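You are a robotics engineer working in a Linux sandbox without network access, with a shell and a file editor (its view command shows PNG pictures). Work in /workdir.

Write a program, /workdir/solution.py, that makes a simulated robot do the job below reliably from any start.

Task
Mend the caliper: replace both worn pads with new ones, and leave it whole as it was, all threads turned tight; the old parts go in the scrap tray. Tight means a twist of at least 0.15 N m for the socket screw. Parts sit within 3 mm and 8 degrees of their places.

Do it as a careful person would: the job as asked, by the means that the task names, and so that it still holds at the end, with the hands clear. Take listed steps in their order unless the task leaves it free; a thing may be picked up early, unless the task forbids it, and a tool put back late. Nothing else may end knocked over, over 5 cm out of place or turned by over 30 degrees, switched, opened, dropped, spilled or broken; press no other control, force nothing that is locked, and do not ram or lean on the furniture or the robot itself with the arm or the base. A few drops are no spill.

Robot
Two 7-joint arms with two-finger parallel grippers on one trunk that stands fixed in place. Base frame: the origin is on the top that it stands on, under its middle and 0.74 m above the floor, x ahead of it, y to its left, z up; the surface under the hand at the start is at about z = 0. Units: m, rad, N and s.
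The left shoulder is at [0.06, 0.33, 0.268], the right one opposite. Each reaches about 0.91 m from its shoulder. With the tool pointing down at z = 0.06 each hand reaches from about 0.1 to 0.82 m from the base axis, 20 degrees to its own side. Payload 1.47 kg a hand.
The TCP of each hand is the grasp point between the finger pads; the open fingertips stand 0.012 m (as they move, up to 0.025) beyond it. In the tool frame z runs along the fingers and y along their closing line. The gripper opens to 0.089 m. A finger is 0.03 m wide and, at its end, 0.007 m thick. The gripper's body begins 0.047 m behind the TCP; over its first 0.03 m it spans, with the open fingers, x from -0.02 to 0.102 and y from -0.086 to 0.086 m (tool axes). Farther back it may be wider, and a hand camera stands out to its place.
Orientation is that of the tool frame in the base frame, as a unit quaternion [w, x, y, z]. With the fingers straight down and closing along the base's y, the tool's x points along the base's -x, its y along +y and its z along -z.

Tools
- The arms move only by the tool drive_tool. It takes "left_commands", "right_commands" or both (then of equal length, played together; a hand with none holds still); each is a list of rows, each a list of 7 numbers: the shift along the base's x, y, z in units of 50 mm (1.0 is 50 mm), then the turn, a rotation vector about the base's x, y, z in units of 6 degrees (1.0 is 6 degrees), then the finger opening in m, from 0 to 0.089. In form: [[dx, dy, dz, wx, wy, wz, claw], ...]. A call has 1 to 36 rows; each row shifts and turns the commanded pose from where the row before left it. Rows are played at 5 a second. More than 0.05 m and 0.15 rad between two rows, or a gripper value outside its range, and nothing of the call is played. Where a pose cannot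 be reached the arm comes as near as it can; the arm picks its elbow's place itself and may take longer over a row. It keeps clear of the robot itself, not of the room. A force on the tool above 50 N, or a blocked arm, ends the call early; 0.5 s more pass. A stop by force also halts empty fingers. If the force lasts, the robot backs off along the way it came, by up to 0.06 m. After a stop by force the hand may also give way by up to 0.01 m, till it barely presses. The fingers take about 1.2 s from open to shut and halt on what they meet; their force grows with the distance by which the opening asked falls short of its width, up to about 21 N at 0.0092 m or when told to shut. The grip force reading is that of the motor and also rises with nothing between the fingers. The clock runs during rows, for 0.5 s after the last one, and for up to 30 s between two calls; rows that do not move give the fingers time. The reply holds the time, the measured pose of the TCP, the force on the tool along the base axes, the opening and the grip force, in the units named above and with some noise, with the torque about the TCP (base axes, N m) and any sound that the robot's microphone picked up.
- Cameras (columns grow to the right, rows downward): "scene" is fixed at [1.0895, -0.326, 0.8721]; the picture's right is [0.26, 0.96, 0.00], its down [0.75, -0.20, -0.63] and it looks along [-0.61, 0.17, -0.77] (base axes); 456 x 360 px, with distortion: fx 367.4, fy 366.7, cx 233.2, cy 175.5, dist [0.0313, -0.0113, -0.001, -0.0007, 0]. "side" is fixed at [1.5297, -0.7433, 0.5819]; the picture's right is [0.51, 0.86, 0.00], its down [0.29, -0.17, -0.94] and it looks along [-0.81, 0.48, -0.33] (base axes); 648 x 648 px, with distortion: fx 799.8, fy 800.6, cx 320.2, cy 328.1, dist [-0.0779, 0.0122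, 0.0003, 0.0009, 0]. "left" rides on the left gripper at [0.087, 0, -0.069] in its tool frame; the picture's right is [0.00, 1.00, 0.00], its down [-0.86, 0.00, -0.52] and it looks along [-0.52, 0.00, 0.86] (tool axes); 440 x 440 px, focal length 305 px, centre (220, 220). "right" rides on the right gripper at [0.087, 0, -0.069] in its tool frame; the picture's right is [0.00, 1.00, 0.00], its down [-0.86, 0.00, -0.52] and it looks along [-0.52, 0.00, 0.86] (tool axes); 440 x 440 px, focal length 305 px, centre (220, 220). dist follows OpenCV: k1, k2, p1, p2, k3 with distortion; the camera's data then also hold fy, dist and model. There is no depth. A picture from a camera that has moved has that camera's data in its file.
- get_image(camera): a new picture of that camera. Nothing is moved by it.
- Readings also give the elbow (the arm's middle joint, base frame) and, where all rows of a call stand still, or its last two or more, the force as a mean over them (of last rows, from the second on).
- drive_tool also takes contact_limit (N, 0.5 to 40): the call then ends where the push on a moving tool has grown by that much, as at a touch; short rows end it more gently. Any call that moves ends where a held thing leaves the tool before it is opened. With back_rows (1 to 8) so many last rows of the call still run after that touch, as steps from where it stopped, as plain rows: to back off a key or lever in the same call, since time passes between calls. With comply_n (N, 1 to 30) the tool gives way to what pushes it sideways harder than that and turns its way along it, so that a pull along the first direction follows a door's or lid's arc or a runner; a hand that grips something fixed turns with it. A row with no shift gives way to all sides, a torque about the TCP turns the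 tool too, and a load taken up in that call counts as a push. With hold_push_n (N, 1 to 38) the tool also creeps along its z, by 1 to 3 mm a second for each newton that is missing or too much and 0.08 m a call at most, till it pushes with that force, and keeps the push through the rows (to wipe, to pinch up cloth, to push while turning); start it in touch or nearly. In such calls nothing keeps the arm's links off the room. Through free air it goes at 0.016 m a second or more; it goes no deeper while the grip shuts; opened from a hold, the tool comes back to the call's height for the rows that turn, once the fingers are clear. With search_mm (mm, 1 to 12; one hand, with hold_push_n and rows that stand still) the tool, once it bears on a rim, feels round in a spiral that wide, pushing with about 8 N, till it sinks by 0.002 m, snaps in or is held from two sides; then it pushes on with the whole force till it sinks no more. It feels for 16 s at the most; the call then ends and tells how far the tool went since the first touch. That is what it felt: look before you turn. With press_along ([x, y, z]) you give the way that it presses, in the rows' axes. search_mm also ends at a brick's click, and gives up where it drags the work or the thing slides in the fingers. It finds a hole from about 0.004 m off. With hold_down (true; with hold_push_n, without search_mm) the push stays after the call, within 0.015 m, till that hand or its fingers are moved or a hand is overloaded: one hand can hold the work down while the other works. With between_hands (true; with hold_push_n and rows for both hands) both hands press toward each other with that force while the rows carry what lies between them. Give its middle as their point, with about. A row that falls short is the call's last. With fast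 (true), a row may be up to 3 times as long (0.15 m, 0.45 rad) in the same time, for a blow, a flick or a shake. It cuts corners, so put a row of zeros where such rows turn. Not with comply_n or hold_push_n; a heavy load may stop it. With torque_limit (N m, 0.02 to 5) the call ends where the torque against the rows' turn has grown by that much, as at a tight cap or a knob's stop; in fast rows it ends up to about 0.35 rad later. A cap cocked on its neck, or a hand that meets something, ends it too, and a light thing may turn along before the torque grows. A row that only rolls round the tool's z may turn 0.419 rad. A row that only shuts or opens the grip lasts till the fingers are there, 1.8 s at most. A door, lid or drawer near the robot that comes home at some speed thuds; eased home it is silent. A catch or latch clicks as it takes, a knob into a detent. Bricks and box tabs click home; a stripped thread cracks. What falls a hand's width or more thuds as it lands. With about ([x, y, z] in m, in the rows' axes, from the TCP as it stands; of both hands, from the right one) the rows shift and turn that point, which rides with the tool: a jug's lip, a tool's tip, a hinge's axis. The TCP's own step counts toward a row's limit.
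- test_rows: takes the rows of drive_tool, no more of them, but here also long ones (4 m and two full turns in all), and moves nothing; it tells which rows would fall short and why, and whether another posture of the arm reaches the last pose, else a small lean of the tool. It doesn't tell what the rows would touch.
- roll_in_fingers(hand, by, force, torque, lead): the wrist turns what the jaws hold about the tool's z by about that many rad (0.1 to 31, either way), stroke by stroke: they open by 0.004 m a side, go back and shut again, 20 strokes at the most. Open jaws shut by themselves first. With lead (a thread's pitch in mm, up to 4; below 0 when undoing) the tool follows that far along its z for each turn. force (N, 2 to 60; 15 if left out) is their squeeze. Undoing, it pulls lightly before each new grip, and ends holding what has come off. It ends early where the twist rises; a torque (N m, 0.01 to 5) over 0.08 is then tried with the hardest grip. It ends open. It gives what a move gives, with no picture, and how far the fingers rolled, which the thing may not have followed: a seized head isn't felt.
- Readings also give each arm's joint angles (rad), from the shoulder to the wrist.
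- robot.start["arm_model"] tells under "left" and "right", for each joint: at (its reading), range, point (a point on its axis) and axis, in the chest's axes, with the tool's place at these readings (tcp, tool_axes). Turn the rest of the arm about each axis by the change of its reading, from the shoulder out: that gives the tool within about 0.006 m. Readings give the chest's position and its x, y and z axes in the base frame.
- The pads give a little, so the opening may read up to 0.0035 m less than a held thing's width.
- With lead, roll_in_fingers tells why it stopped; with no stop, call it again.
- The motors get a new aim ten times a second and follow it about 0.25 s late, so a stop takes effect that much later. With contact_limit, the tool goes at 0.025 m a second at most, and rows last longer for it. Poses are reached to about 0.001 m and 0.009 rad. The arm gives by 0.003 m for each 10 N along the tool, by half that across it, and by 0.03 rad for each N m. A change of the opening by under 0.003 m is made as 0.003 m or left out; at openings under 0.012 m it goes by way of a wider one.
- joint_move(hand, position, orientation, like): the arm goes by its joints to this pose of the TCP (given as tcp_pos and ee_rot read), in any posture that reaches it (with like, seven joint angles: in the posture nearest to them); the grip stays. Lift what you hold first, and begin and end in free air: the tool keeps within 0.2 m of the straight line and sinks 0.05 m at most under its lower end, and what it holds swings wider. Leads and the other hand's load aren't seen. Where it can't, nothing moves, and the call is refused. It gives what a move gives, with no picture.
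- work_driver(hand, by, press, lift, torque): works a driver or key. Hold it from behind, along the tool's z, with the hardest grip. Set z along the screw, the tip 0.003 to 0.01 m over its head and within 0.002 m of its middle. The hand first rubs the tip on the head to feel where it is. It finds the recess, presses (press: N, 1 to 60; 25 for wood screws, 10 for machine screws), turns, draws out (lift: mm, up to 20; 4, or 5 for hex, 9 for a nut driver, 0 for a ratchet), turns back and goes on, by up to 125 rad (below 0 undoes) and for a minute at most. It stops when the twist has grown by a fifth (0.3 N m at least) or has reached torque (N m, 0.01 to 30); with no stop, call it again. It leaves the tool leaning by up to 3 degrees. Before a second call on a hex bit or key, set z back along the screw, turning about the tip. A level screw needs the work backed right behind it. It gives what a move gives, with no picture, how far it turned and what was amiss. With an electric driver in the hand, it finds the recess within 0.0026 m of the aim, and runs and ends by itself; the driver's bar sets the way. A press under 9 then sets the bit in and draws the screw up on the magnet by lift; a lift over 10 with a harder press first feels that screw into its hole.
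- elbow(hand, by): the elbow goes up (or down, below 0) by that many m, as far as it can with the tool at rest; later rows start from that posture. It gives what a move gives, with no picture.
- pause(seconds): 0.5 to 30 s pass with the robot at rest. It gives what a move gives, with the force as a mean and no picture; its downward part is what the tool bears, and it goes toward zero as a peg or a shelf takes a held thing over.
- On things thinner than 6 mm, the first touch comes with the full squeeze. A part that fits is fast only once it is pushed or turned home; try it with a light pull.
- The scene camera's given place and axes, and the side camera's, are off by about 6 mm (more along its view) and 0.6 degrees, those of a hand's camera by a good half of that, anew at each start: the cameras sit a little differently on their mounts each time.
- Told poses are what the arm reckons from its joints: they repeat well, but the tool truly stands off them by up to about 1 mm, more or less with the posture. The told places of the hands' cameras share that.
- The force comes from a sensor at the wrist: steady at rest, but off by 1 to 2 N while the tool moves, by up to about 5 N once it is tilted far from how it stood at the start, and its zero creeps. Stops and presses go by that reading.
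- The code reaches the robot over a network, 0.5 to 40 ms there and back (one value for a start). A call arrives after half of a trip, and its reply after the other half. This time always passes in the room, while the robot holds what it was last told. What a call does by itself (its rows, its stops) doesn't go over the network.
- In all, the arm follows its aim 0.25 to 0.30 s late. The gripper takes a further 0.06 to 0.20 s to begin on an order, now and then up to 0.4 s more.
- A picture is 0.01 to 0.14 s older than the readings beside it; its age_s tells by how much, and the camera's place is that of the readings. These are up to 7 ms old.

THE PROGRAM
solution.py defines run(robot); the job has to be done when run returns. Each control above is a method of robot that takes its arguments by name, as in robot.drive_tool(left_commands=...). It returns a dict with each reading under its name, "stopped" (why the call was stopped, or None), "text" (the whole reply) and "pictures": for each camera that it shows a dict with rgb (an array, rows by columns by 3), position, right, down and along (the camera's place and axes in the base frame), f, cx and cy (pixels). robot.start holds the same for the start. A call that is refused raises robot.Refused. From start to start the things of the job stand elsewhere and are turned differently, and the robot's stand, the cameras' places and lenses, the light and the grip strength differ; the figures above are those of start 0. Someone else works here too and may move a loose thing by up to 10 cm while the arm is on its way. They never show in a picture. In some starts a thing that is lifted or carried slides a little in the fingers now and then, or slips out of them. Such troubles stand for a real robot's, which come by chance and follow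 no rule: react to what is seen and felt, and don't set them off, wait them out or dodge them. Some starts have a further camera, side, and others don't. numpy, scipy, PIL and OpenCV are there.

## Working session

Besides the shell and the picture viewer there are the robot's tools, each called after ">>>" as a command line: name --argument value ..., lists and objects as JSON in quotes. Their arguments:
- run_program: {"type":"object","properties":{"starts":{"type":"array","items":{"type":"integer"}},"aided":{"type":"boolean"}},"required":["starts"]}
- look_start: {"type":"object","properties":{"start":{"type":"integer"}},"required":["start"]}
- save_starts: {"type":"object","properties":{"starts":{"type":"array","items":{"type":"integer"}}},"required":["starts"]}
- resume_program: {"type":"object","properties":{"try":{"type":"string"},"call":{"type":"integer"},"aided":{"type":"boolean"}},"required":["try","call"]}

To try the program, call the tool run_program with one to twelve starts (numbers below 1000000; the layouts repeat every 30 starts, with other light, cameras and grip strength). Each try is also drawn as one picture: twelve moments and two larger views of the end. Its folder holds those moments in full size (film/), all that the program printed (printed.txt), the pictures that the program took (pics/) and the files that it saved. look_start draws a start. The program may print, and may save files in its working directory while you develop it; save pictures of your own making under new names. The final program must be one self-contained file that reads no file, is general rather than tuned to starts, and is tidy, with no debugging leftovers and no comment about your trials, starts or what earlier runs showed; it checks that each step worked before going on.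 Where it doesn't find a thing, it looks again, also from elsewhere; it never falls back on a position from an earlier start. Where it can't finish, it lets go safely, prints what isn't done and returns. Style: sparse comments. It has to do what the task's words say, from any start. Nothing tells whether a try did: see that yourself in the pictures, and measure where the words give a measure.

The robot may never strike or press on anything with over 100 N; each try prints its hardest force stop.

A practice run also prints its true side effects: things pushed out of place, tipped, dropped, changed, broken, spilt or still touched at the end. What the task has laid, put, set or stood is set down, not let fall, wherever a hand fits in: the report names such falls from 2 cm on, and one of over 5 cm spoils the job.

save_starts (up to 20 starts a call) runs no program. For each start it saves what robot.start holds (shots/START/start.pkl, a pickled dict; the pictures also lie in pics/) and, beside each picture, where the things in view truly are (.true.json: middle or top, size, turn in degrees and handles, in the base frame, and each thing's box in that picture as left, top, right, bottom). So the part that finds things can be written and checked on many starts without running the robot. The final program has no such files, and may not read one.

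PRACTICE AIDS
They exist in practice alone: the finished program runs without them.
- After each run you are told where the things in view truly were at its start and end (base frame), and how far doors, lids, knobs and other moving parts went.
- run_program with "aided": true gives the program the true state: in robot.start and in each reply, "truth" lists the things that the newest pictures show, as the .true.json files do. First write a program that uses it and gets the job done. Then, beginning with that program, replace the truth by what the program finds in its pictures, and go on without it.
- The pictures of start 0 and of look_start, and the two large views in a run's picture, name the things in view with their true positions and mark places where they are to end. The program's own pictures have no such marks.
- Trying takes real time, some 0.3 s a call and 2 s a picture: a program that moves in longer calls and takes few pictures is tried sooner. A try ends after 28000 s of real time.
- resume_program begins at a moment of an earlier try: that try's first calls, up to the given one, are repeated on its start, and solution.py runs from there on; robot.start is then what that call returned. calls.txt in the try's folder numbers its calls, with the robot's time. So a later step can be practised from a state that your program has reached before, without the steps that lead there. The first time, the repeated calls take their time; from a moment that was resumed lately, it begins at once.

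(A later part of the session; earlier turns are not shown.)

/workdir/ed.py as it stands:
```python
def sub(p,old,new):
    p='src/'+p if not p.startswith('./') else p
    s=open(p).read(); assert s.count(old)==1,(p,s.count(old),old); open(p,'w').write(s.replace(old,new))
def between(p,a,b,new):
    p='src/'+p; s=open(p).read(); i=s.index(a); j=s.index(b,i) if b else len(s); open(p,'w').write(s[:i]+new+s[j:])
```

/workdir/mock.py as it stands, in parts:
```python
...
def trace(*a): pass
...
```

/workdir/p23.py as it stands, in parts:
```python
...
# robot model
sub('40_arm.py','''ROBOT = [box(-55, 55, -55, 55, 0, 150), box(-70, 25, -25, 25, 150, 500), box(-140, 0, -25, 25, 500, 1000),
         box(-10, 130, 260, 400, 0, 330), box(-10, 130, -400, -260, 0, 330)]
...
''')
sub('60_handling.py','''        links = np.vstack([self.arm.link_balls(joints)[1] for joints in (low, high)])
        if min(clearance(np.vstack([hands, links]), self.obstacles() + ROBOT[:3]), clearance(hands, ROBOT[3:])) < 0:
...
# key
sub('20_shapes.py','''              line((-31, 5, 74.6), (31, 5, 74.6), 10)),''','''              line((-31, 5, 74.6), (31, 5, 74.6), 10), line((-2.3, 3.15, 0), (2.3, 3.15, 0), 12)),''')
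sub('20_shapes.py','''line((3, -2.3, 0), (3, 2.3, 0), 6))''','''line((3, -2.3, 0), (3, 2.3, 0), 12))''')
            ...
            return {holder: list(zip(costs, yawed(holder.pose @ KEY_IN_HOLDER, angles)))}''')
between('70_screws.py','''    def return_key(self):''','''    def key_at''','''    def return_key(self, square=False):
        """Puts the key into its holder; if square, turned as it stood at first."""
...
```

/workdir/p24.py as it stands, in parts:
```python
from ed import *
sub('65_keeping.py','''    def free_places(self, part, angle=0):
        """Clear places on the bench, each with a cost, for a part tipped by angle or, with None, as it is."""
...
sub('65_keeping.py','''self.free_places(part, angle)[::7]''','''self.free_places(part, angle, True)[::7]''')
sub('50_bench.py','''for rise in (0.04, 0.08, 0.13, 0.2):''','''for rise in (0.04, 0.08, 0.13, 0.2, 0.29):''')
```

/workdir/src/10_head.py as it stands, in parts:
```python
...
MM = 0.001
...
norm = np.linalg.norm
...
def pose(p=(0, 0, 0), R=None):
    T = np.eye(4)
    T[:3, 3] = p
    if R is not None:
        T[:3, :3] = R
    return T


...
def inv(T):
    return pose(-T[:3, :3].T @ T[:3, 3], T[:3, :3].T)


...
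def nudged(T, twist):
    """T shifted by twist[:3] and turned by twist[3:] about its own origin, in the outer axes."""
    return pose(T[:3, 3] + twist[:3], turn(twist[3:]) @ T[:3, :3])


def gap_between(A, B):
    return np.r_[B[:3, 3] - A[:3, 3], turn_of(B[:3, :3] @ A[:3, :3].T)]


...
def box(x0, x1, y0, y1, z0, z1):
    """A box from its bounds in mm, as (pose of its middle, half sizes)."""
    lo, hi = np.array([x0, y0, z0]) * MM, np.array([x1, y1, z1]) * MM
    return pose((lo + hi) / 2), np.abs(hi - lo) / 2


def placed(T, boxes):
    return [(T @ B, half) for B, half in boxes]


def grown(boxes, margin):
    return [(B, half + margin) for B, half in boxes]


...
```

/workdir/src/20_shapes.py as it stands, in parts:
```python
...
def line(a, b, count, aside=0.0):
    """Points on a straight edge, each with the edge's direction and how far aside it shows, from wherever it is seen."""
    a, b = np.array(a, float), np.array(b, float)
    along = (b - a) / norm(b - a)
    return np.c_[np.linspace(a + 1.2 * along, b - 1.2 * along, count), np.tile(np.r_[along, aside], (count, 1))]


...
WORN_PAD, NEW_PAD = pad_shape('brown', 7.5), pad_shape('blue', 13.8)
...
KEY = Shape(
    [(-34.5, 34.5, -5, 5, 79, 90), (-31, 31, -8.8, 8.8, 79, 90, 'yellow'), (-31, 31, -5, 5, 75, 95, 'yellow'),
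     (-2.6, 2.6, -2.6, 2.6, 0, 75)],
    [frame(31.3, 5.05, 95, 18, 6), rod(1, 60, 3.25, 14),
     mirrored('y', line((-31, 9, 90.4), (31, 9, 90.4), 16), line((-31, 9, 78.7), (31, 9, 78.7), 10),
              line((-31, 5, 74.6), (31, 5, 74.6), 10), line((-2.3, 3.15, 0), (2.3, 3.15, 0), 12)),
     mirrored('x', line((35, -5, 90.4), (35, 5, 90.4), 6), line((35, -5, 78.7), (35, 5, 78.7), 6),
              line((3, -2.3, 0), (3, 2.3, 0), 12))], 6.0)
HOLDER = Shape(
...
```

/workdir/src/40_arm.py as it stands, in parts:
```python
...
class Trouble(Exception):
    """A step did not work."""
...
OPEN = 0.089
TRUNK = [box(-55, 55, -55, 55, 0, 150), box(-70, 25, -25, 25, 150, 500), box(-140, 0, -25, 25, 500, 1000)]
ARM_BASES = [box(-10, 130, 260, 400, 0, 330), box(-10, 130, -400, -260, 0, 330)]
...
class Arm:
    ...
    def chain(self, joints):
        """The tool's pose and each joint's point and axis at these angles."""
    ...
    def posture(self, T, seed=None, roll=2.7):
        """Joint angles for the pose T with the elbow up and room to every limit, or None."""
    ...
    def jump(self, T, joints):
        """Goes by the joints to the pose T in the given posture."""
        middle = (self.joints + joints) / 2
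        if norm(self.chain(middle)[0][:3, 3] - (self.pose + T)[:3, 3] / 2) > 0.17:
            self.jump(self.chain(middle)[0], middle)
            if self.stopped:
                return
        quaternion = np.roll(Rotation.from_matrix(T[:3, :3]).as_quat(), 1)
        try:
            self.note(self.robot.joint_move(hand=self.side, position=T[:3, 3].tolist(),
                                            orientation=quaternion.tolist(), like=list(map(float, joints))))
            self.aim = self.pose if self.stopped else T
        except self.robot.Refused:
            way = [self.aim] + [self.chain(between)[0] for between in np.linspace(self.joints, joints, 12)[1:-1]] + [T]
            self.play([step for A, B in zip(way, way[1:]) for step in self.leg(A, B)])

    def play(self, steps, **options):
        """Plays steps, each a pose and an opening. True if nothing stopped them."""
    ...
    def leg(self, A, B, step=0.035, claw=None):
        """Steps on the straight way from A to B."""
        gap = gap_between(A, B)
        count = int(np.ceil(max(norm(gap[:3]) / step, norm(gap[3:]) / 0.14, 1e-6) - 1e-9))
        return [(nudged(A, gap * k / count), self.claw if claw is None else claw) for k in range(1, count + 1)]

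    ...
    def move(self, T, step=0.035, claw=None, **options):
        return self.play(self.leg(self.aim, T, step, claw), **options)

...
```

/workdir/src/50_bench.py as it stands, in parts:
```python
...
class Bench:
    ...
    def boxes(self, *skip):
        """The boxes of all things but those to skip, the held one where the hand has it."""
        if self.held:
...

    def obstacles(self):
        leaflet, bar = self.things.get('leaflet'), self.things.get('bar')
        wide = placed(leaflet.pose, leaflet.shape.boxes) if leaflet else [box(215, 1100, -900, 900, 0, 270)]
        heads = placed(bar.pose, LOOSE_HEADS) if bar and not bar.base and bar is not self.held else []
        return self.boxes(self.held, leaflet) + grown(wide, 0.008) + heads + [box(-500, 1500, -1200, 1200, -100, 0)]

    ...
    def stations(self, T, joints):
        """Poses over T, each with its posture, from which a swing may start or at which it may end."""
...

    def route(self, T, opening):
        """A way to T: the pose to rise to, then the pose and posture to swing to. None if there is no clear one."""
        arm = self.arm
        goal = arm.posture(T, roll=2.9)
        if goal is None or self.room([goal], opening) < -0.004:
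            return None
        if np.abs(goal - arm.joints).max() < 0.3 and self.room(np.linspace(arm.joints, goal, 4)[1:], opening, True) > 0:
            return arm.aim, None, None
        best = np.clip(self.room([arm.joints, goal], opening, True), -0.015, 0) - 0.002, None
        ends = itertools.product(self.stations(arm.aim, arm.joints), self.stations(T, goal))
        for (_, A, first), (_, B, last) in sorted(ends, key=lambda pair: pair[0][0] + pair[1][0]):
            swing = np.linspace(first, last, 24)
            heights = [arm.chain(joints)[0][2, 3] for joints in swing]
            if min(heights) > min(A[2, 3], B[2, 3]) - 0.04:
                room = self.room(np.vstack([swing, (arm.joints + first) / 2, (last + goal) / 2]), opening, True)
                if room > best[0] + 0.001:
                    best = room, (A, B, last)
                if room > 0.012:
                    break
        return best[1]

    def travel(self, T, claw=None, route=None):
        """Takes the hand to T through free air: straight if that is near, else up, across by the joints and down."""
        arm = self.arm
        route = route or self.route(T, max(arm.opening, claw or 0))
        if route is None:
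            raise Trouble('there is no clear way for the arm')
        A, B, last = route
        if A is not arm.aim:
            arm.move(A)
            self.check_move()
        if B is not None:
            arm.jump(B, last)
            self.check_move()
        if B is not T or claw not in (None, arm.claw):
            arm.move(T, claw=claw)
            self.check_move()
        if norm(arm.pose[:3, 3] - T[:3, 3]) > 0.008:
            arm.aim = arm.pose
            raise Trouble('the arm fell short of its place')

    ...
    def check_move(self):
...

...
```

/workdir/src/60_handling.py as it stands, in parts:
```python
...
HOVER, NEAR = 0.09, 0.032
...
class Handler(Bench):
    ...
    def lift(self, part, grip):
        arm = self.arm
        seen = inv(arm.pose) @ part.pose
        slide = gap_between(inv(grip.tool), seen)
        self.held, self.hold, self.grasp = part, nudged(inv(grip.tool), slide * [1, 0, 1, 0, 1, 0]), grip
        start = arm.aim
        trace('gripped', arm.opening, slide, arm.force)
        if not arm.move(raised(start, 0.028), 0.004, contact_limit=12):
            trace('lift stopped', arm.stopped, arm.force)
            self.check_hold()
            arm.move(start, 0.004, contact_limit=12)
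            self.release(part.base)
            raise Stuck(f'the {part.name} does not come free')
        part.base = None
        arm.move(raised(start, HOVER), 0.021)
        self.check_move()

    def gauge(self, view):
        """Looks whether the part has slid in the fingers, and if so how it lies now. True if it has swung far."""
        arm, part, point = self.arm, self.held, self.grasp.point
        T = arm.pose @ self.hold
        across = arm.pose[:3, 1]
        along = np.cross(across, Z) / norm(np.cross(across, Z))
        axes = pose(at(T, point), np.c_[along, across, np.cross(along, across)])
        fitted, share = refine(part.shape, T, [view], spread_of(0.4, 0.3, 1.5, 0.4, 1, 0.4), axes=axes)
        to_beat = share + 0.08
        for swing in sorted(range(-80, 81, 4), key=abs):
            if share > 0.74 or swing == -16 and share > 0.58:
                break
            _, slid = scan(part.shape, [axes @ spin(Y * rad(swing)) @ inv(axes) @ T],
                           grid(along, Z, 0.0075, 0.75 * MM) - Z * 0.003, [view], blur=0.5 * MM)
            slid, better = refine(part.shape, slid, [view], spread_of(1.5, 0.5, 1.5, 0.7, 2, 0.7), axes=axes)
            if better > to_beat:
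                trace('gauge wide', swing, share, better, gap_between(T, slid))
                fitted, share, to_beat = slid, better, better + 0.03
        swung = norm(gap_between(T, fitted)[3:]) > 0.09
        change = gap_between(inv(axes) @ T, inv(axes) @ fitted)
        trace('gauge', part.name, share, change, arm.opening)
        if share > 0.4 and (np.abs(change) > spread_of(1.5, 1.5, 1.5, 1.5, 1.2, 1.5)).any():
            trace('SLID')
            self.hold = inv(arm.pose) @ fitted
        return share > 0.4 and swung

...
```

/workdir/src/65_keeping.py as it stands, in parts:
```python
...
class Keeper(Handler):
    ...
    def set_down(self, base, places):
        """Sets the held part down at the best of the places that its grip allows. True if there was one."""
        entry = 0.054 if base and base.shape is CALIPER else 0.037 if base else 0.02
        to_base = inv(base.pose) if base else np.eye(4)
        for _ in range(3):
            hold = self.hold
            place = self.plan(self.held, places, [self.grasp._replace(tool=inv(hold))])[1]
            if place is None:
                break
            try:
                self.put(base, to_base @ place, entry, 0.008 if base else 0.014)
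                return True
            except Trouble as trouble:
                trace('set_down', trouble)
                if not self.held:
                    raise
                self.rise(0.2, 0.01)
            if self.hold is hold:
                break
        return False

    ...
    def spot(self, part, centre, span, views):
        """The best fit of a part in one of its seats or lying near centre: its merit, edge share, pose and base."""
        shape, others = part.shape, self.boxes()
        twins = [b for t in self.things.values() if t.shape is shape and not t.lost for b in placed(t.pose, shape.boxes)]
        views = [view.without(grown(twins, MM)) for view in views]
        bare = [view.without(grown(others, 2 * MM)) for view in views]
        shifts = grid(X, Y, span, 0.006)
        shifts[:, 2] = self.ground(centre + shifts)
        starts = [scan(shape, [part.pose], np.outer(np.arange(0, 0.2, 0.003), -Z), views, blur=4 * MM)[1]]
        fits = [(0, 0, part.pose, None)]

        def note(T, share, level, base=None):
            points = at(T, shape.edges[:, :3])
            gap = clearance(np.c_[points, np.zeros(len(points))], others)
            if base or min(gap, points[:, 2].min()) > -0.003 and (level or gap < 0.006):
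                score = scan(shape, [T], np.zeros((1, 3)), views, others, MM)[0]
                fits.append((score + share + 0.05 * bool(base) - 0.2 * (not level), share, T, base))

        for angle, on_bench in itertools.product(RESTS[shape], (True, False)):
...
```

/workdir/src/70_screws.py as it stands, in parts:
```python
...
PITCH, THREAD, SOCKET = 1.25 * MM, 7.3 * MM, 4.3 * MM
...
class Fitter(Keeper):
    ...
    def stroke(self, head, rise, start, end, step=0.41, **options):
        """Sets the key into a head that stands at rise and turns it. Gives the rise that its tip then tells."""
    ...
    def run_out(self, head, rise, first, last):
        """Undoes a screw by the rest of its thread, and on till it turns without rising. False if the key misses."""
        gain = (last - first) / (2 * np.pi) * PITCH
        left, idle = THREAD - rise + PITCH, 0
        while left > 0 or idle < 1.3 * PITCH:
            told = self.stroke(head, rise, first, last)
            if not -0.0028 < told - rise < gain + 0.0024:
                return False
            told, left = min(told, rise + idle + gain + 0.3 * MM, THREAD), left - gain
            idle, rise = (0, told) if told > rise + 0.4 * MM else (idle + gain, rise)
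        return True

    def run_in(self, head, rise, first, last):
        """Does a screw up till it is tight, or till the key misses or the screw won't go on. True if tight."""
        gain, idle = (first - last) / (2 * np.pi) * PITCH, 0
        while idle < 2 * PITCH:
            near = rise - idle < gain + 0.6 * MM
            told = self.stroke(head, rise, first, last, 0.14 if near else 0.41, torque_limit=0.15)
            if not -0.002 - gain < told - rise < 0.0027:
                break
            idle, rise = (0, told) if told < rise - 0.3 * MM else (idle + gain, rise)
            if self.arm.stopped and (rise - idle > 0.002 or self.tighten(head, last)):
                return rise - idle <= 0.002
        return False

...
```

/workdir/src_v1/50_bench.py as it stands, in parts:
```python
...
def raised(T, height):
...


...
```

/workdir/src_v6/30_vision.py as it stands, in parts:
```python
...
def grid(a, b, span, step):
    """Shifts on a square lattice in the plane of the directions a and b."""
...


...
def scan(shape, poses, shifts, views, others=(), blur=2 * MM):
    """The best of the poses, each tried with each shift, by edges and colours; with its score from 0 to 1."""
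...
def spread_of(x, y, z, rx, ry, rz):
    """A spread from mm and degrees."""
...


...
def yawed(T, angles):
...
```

View /workdir/v/a.png

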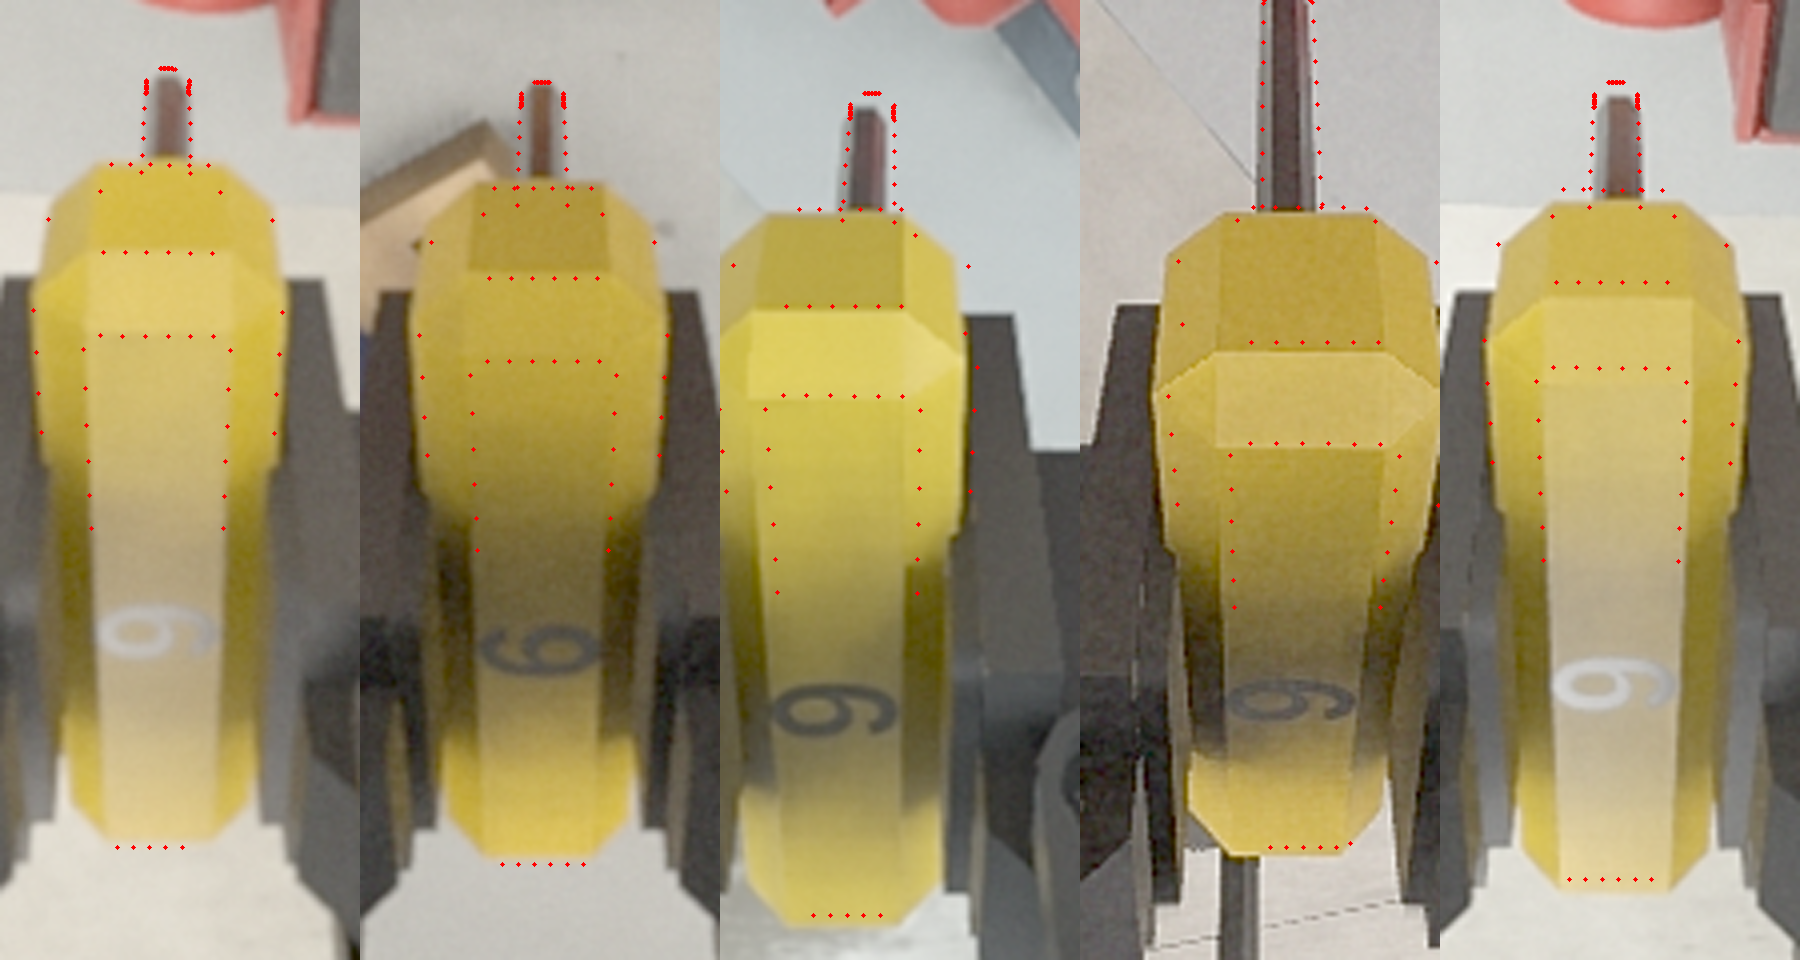

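```bash
cd /workdir && cat > p25.py <<'E'
from ed import *
sub('20_shapes.py','''line((-2.3, 3.15, 0), (2.3, 3.15, 0), 12)''','''line((-2.3, 1.95, 0), (2.3, 1.95, 0), 12)''')
sub('20_shapes.py','''line((3, -2.3, 0), (3, 2.3, 0), 12)''','''line((1.95, -2.3, 0), (1.95, 2.3, 0), 12)''')
sub('60_handling.py','''        if share > 0.4 and (np.abs(change) > spread_of(1.5, 1.5, 1.5, 1.5, 1.2, 1.5)).any():''',
'''        doubt = spread_of(1.5, 1.5, 1.5, 1.5, 1.2, 1.5) * (0.6 if part.shape is KEY else 1)
        if share > 0.4 and (np.abs(change) > doubt).any():''')
sub('60_handling.py','''        arm.move(raised(start, HOVER), 0.021)''','''        arm.move(raised(start, HOVER if part.shape in (WORN_PAD, NEW_PAD) else 0.052), 0.021)''')
between('50_bench.py','''    def route(self, T, opening):''','''        if B is not T or claw''','''    def path(self, A, first, B, last, straight):
        """Poses and postures from A to B, by the joints or on the straight line. None if the arm can't follow."""
        postures = np.linspace(first, last, 16 if straight else 24)
        poses = [self.arm.chain(joints)[0] for joints in postures]
        if straight:
            poses = [pose(p, T[:3, :3]) for p, T in zip(np.linspace(A[:3, 3], B[:3, 3], 16), poses)]
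            postures = [self.arm.posture(T, joints, 3.05) for T, joints in zip(poses, postures)]
        if all(joints is not None for joints in postures) and min(T[2, 3] for T in poses) > min(A[2, 3], B[2, 3]) - 0.04:
            return [A] + poses[1:-1] + [B], postures
        return None

    def route(self, T, opening):
        """A clear way from over the hand to over T: its poses and its last posture. None if there is none."""
        arm = self.arm
        goal = arm.posture(T, roll=2.9)
        if goal is None or self.room([goal], opening) < -0.004:
            return None
        if np.abs(goal - arm.joints).max() < 0.3 and self.room(np.linspace(arm.joints, goal, 4)[1:], opening, True) > 0:
            return [arm.aim], None
        best = np.clip(self.room([arm.joints, goal], opening, True), -0.015, 0) - 0.002, None
        ways = itertools.product(self.stations(arm.aim, arm.joints), self.stations(T, goal), {False, bool(self.held)})
        for (_, A, first), (_, B, last), straight in sorted(ways, key=lambda way: way[0][0] + way[1][0] - 0.2 * way[2]):
            path = self.path(A, first, B, last, straight)
            if path:
                room = self.room(np.vstack([path[1], (arm.joints + first) / 2, (last + goal) / 2]), opening, True)
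                if room > best[0] + 0.001:
                    best = room, (path[0], last)
                if room > 0.012:
                    break
        return best[1]

    def travel(self, T, claw=None, route=None):
        """Takes the hand to T through free air: up, across and down, and slowly if it carries something."""
        arm = self.arm
        route = route or self.route(T, max(arm.opening, claw or 0))
        if route is None:
            raise Trouble('there is no clear way for the arm')
        poses, last = route
        if poses[0] is not arm.aim:
            arm.move(poses[0])
            self.check_move()
        if last is not None:
            if self.held:
                arm.follow(poses[1:])
                self.check_move()
            if not self.held or norm(gap_between(arm.pose, poses[-1])[:3]) > 0.006:
                trace('  jump', self.held and self.held.name)
                arm.jump(poses[-1], last)
                self.check_move()
''')
sub('50_bench.py','''        if B is not T or claw''','''        if poses[-1] is not T or claw''')
sub('50_bench.py','''                trace('  jump', self.held and self.held.name)
''','')
sub('40_arm.py','''            way = [self.aim] + [self.chain(between)[0] for between in np.linspace(self.joints, joints, 12)[1:-1]] + [T]
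            self.play([step for A, B in zip(way, way[1:]) for step in self.leg(A, B)])
''','''            self.follow([self.chain(between)[0] for between in np.linspace(self.joints, joints, 12)[1:-1]] + [T])

    def follow(self, poses):
        self.play([step for A, B in zip([self.aim] + poses, poses) for step in self.leg(A, B)])
''')
# after a slip
sub('50_bench.py','''        return self.boxes(self.held, leaflet) + grown(wide, 0.008) + heads + [box(-500, 1500, -1200, 1200, -100, 0)]''',
'''        # a key that has slipped out may still stand in a screw
        standing = [b for t in self.things.values() if t.lost and t.shape is KEY for b in placed(t.pose, KEY.boxes)]
        return self.boxes(self.held, leaflet) + grown(wide, 0.008) + heads + grown(standing, 0.025) + [BENCH]''')
sub('40_arm.py','''TRUNK = [''','''BENCH = box(-500, 1500, -1200, 1200, -100, 0)
TRUNK = [''')
sub('65_keeping.py','''        self.rise(0.2, 0.01)
        for part in sorted''','''        self.rise(np.clip(self.arm.aim[2, 3] + 0.08, 0.2, 0.31), 0.01)
        for part in sorted''')
sub('65_keeping.py','''        starts = [scan(shape, [part.pose], np.outer(np.arange(0, 0.2, 0.003), -Z), views, blur=4 * MM)[1]]
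        fits = [(0, 0, part.pose, None)]
''','''        starts, fits = [], [(0, 0, part.pose, None)]
        if norm((part.pose[:3, 3] - centre)[:2]) < 0.1:
            leans = [nudged(T, np.r_[0, 0, 0, lean]) for lean in grid(X, Y, 0.4, 0.2) if norm(lean) < 0.45
                     for T in yawed(part.pose, np.arange(0, 180, 15) if shape is KEY else (0, -15, 15))]
            falls = np.outer(np.arange(0, part.pose[2, 3] + 0.003, 0.003), -Z)
            starts += [scan(shape, poses, falls, views, others, 4 * MM)[1] for poses in ([part.pose], leans)]
''')
sub('60_handling.py','''        start = arm.aim
        trace('gripped', arm.opening, slide, arm.force)
''','''        trace('gripped', arm.opening, slide, arm.force)
        if part.shape is KEY and 0.85 < part.pose[2, 2] < 0.997:
            key = arm.aim @ self.hold
            arm.move(nudged(key, np.r_[Z * MM, np.cross(key[:3, 2], Z)]) @ inv(self.hold), 0.003, contact_limit=8)
        start = arm.aim
''')
between('70_screws.py','''        left, idle = THREAD - rise + PITCH, 0''','''    def run_in''','''        left, risen = THREAD - rise + PITCH, 0
        while left > 0 or risen > 0.75 * gain or rise < THREAD - 0.002:
            told = self.stroke(head, rise, first, last)
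            if not -0.0028 < told - rise < gain + 0.0024 or left < -3 * PITCH:
                return False
            told = np.clip(told, rise, min(rise + gain + 0.5 * MM, THREAD))
            left, risen, rise = left - gain, told - rise, told
        return True

''')
sub('70_screws.py','''by the rest of its thread, and on till it turns without rising.''','''by the rest of its thread, and on while it still rises.''')
E
python3 p25.py && (OMP_NUM_THREADS=1 timeout 570 python3 mock.py $(seq 0 14) > m1.txt 2>&1 & OMP_NUM_THREADS=1 timeout 570 python3 mock.py $(seq 15 29) > m2.txt 2>&1; wait); cat m1.txt m2.txt | sed -E 's/ tilt[0-9]+//g; s/(bar|spring.|newpad.|wornpad.|key) w[0-9]+ lean[0-9]+->[0-9]+\|?//g; s/sweep 300\|//g; s/\(guessed [a-z]+ [0-9.]+\)//g' | cut -c1-200
```

```text
0 OK 9s cpu jointjump [-0.9  0.2  0.6 -0.1  0.4 -0.  -0.4]|
 1 OK 10s cpu 
/workdir/mock.py:31: RuntimeWarning: invalid value encountered in arccos
  LOG.append('%s w%.0f lean%.0f->%.0f tilt%.0f'%(part.name.replace(' ',''),g.width*1000,np.degrees(np.arccos(-g.tool[2,2])),np.degrees(np.arccos(-(T@g.tool)[2,2])),np.degrees(np.arccos(min(T[2,2],1)))
 2 OK 10s cpu key w18 lean0->nan|
 3 OK 9s cpu jointjump [-1.5  0.4  1.  -0.   0.5 -0.1 -0.5]|key w18 lean0->nan|
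 4 OK 7s cpu 
5 OK 10s cpu jointjump [ 1.   0.2 -0.8 -0.1 -0.3  0.   0.2]|unreach [ 0.605 -0.1    0.259]|sweep 240|unreach [ 0.606 -0.101  0.259]|
6 OK 8s cpu key w18 lean0->nan|
 7 OK 8s cpu 
8 OK 9s cpu jointjump [-0.9  0.2  0.6 -0.1  0.4 -0.  -0.4]|key w18 lean0->nan|
 9 OK 12s cpu 
 10 OK 9s cpu 
11 OK 9s cpu jointjump [-1.3  0.4  0.8 -0.1  0.6 -0.2 -0.6]|
12 OK 9s cpu key w18 lean0->nan|
 13 OK 12s cpu 
14 OK 16s cpu sweep 120|sweep 240|
/workdir/mock.py:31: RuntimeWarning: invalid value encountered in arccos
  LOG.append('%s w%.0f lean%.0f->%.0f tilt%.0f'%(part.name.replace(' ',''),g.width*1000,np.degrees(np.arccos(-g.tool[2,2])),np.degrees(np.arccos(-(T@g.tool)[2,2])),np.degrees(np.arccos(min(T[2,2],1)))
15 OK 9s cpu key w18 lean0->nan|
 16 OK 8s cpu 
 17 OK 9s cpu 
18 OK 10s cpu 
19 OK 12s cpu jointjump [ 0.9  0.1 -0.7 -0.1 -0.3  0.   0.2]|key w18 lean0->nan|
 20 OK 8s cpu jointjump [-0.8  0.2  0.4 -0.1  0.3 -0.  -0.4]|
 21 OK 10s cpu 
 22 OK 9s cpu 
23 OK 8s cpu key w18 lean0->nan|
  24 OK 9s cpu key w18 lean0->nan|
25 OK 8s cpu key w18 lean0->nan|
26 OK 9s cpu 
27 OK 13s cpu 
  28 OK 10s cpu 
 29 OK 15s cpu sweep 120|sweep 240|
```

```bash
cd /workdir && ls && wc -l src/*.py && cat build.py && cat e4.py && cat e6.py && cat mk.sh th.sh lg.sh
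```

```text
P0.pkl
base0.py
base1.py
build.py
dev.py
devtail.py
e1.py
e2.py
e3.py
e4.py
e5.py
e6.py
e7.py
e8.py
e9.py
e_tmp.py
ed.py
final_v1.py
g1.py
g2.py
g3.py
g4.py
g5.py
g6.py
geo.py
lg.sh
lib.py
m1.txt
m2.txt
mc.py
mc_1.pkl
mc_2.pkl
mc_gen.py
mcs.sh
mk.sh
mock.py
mont.py
p1.py
p10.py
p11.py
p12.py
p13.py
p14.py
p15.py
p16.py
p17.py
p18.py
p19.py
p2.py
p20.py
p21.py
p22.py
p23.py
p24.py
p25.py
p3.py
p4.py
p5.py
p6.py
p7.py
p8.py
p9.py
pic.py
pics
runs
shots
solution.py
src
src_v1
src_v2
src_v3
src_v4
src_v5
src_v6
st.py
start0
summ.py
t1.py
t10.py
t11.py
t12.py
t13.py
t14.py
t15.py
t16.py
t17.py
t18.py
t19.py
t2.py
t20.py
t21.py
t22.py
t23.py
t24.py
t25.py
t26.py
t3.py
t30.py
t31.py
t32.py
t33.py
t34.py
t35.py
t36.py
t37.py
t38.py
t39.py
t4.py
t5.py
t6.py
t7.py
t8.py
t9.py
th.sh
v
x1.py
  118 src/10_head.py
  171 src/20_shapes.py
  242 src/30_vision.py
  190 src/40_arm.py
  294 src/50_bench.py
  279 src/60_handling.py
  243 src/65_keeping.py
  217 src/70_screws.py
  145 src/80_job.py
 1899 total
import sys,glob,base64,re
src=''.join(open(f).read() for f in sorted(glob.glob('src/*.py')))
if len(sys.argv)>1 and sys.argv[1]!='final':
    src+=open('devtail.py').read()
    if len(sys.argv)>2: src+='\nBLOB=%r\n'%base64.b64encode(open(sys.argv[2],'rb').read()).decode()
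    src+=open(sys.argv[1]).read()
else:
    src=re.sub(r' as trouble:\n(\s*trace\()',r':\n\1',src)
    src=''.join(l for l in src.splitlines(True) if not re.match(r'\s*trace\(',l))
    assert 'trace' not in src
compile(src,'s','exec'); open('solution.py','w').write(src); print(src.count('\n'),'lines')
def run(robot): dev_run(robot)
_put = Handler.put
def put(self, base, place, entry, slack):
    k = _LAST.get('step'); arm = self.arm
    if DROPS.get(k):
        frac = DROPS[k].pop(0)
        T = raised(self.tool_for(base.pose @ place if base else place), entry + 0.012)
        A, B, last = self.route(T, arm.opening)
        arm.move(A)
        if B is not None and frac > 0:
            mid = arm.joints + (last - arm.joints) * frac
            arm.jump(arm.chain(mid)[0], mid)
        trace('FORCED DROP', self.held.name, (arm.pose @ self.hold)[:3, 3])
        arm.grip(self.grasp.claw); arm.grip(0); arm.opening = 0
        self.check_hold()
    return _put(self, base, place, entry, slack)
Handler.put = put
def run(robot): dev_run(robot, STOP)
#!/bin/bash
# mk.sh state.pkl 'DROPS' STOP
( echo "DROPS = $2; STOP = ${3:-99}"; cat e6.py ) > e_tmp.py
if [ "$1" = - ]; then python3 build.py e_tmp.py; else python3 build.py e_tmp.py $1; fi
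#!/bin/bash
# th.sh state.pkl SEED "names"
( echo "SEED = $2; NAMES = $3; XMAX = ${4:-0.75}"; cat e8.py ) > e_tmp.py
if [ "$1" = - ]; then python3 build.py e_tmp.py; else python3 build.py e_tmp.py $1; fi
#!/bin/bash
# condensed log
grep -v -e '> stopped.*TOUCH' -e '   drawn' -e 'TRUE \(leaflet\|brake cal\|pad holder\|scrap tray\|key holder\)' $(ls runs/$1/log.txt runs/$1/printed.txt 2>/dev/null | head -1) | sed -E 's/ \[0\.[0-9]+, 0\.[0-9]+, 0\.[0-9]+\]$//; s/stopped in row [0-9]+ \(\w+ hand\): TOUCHu/T/; s/  +/ /g' | cut -c1-${2:-170}
```

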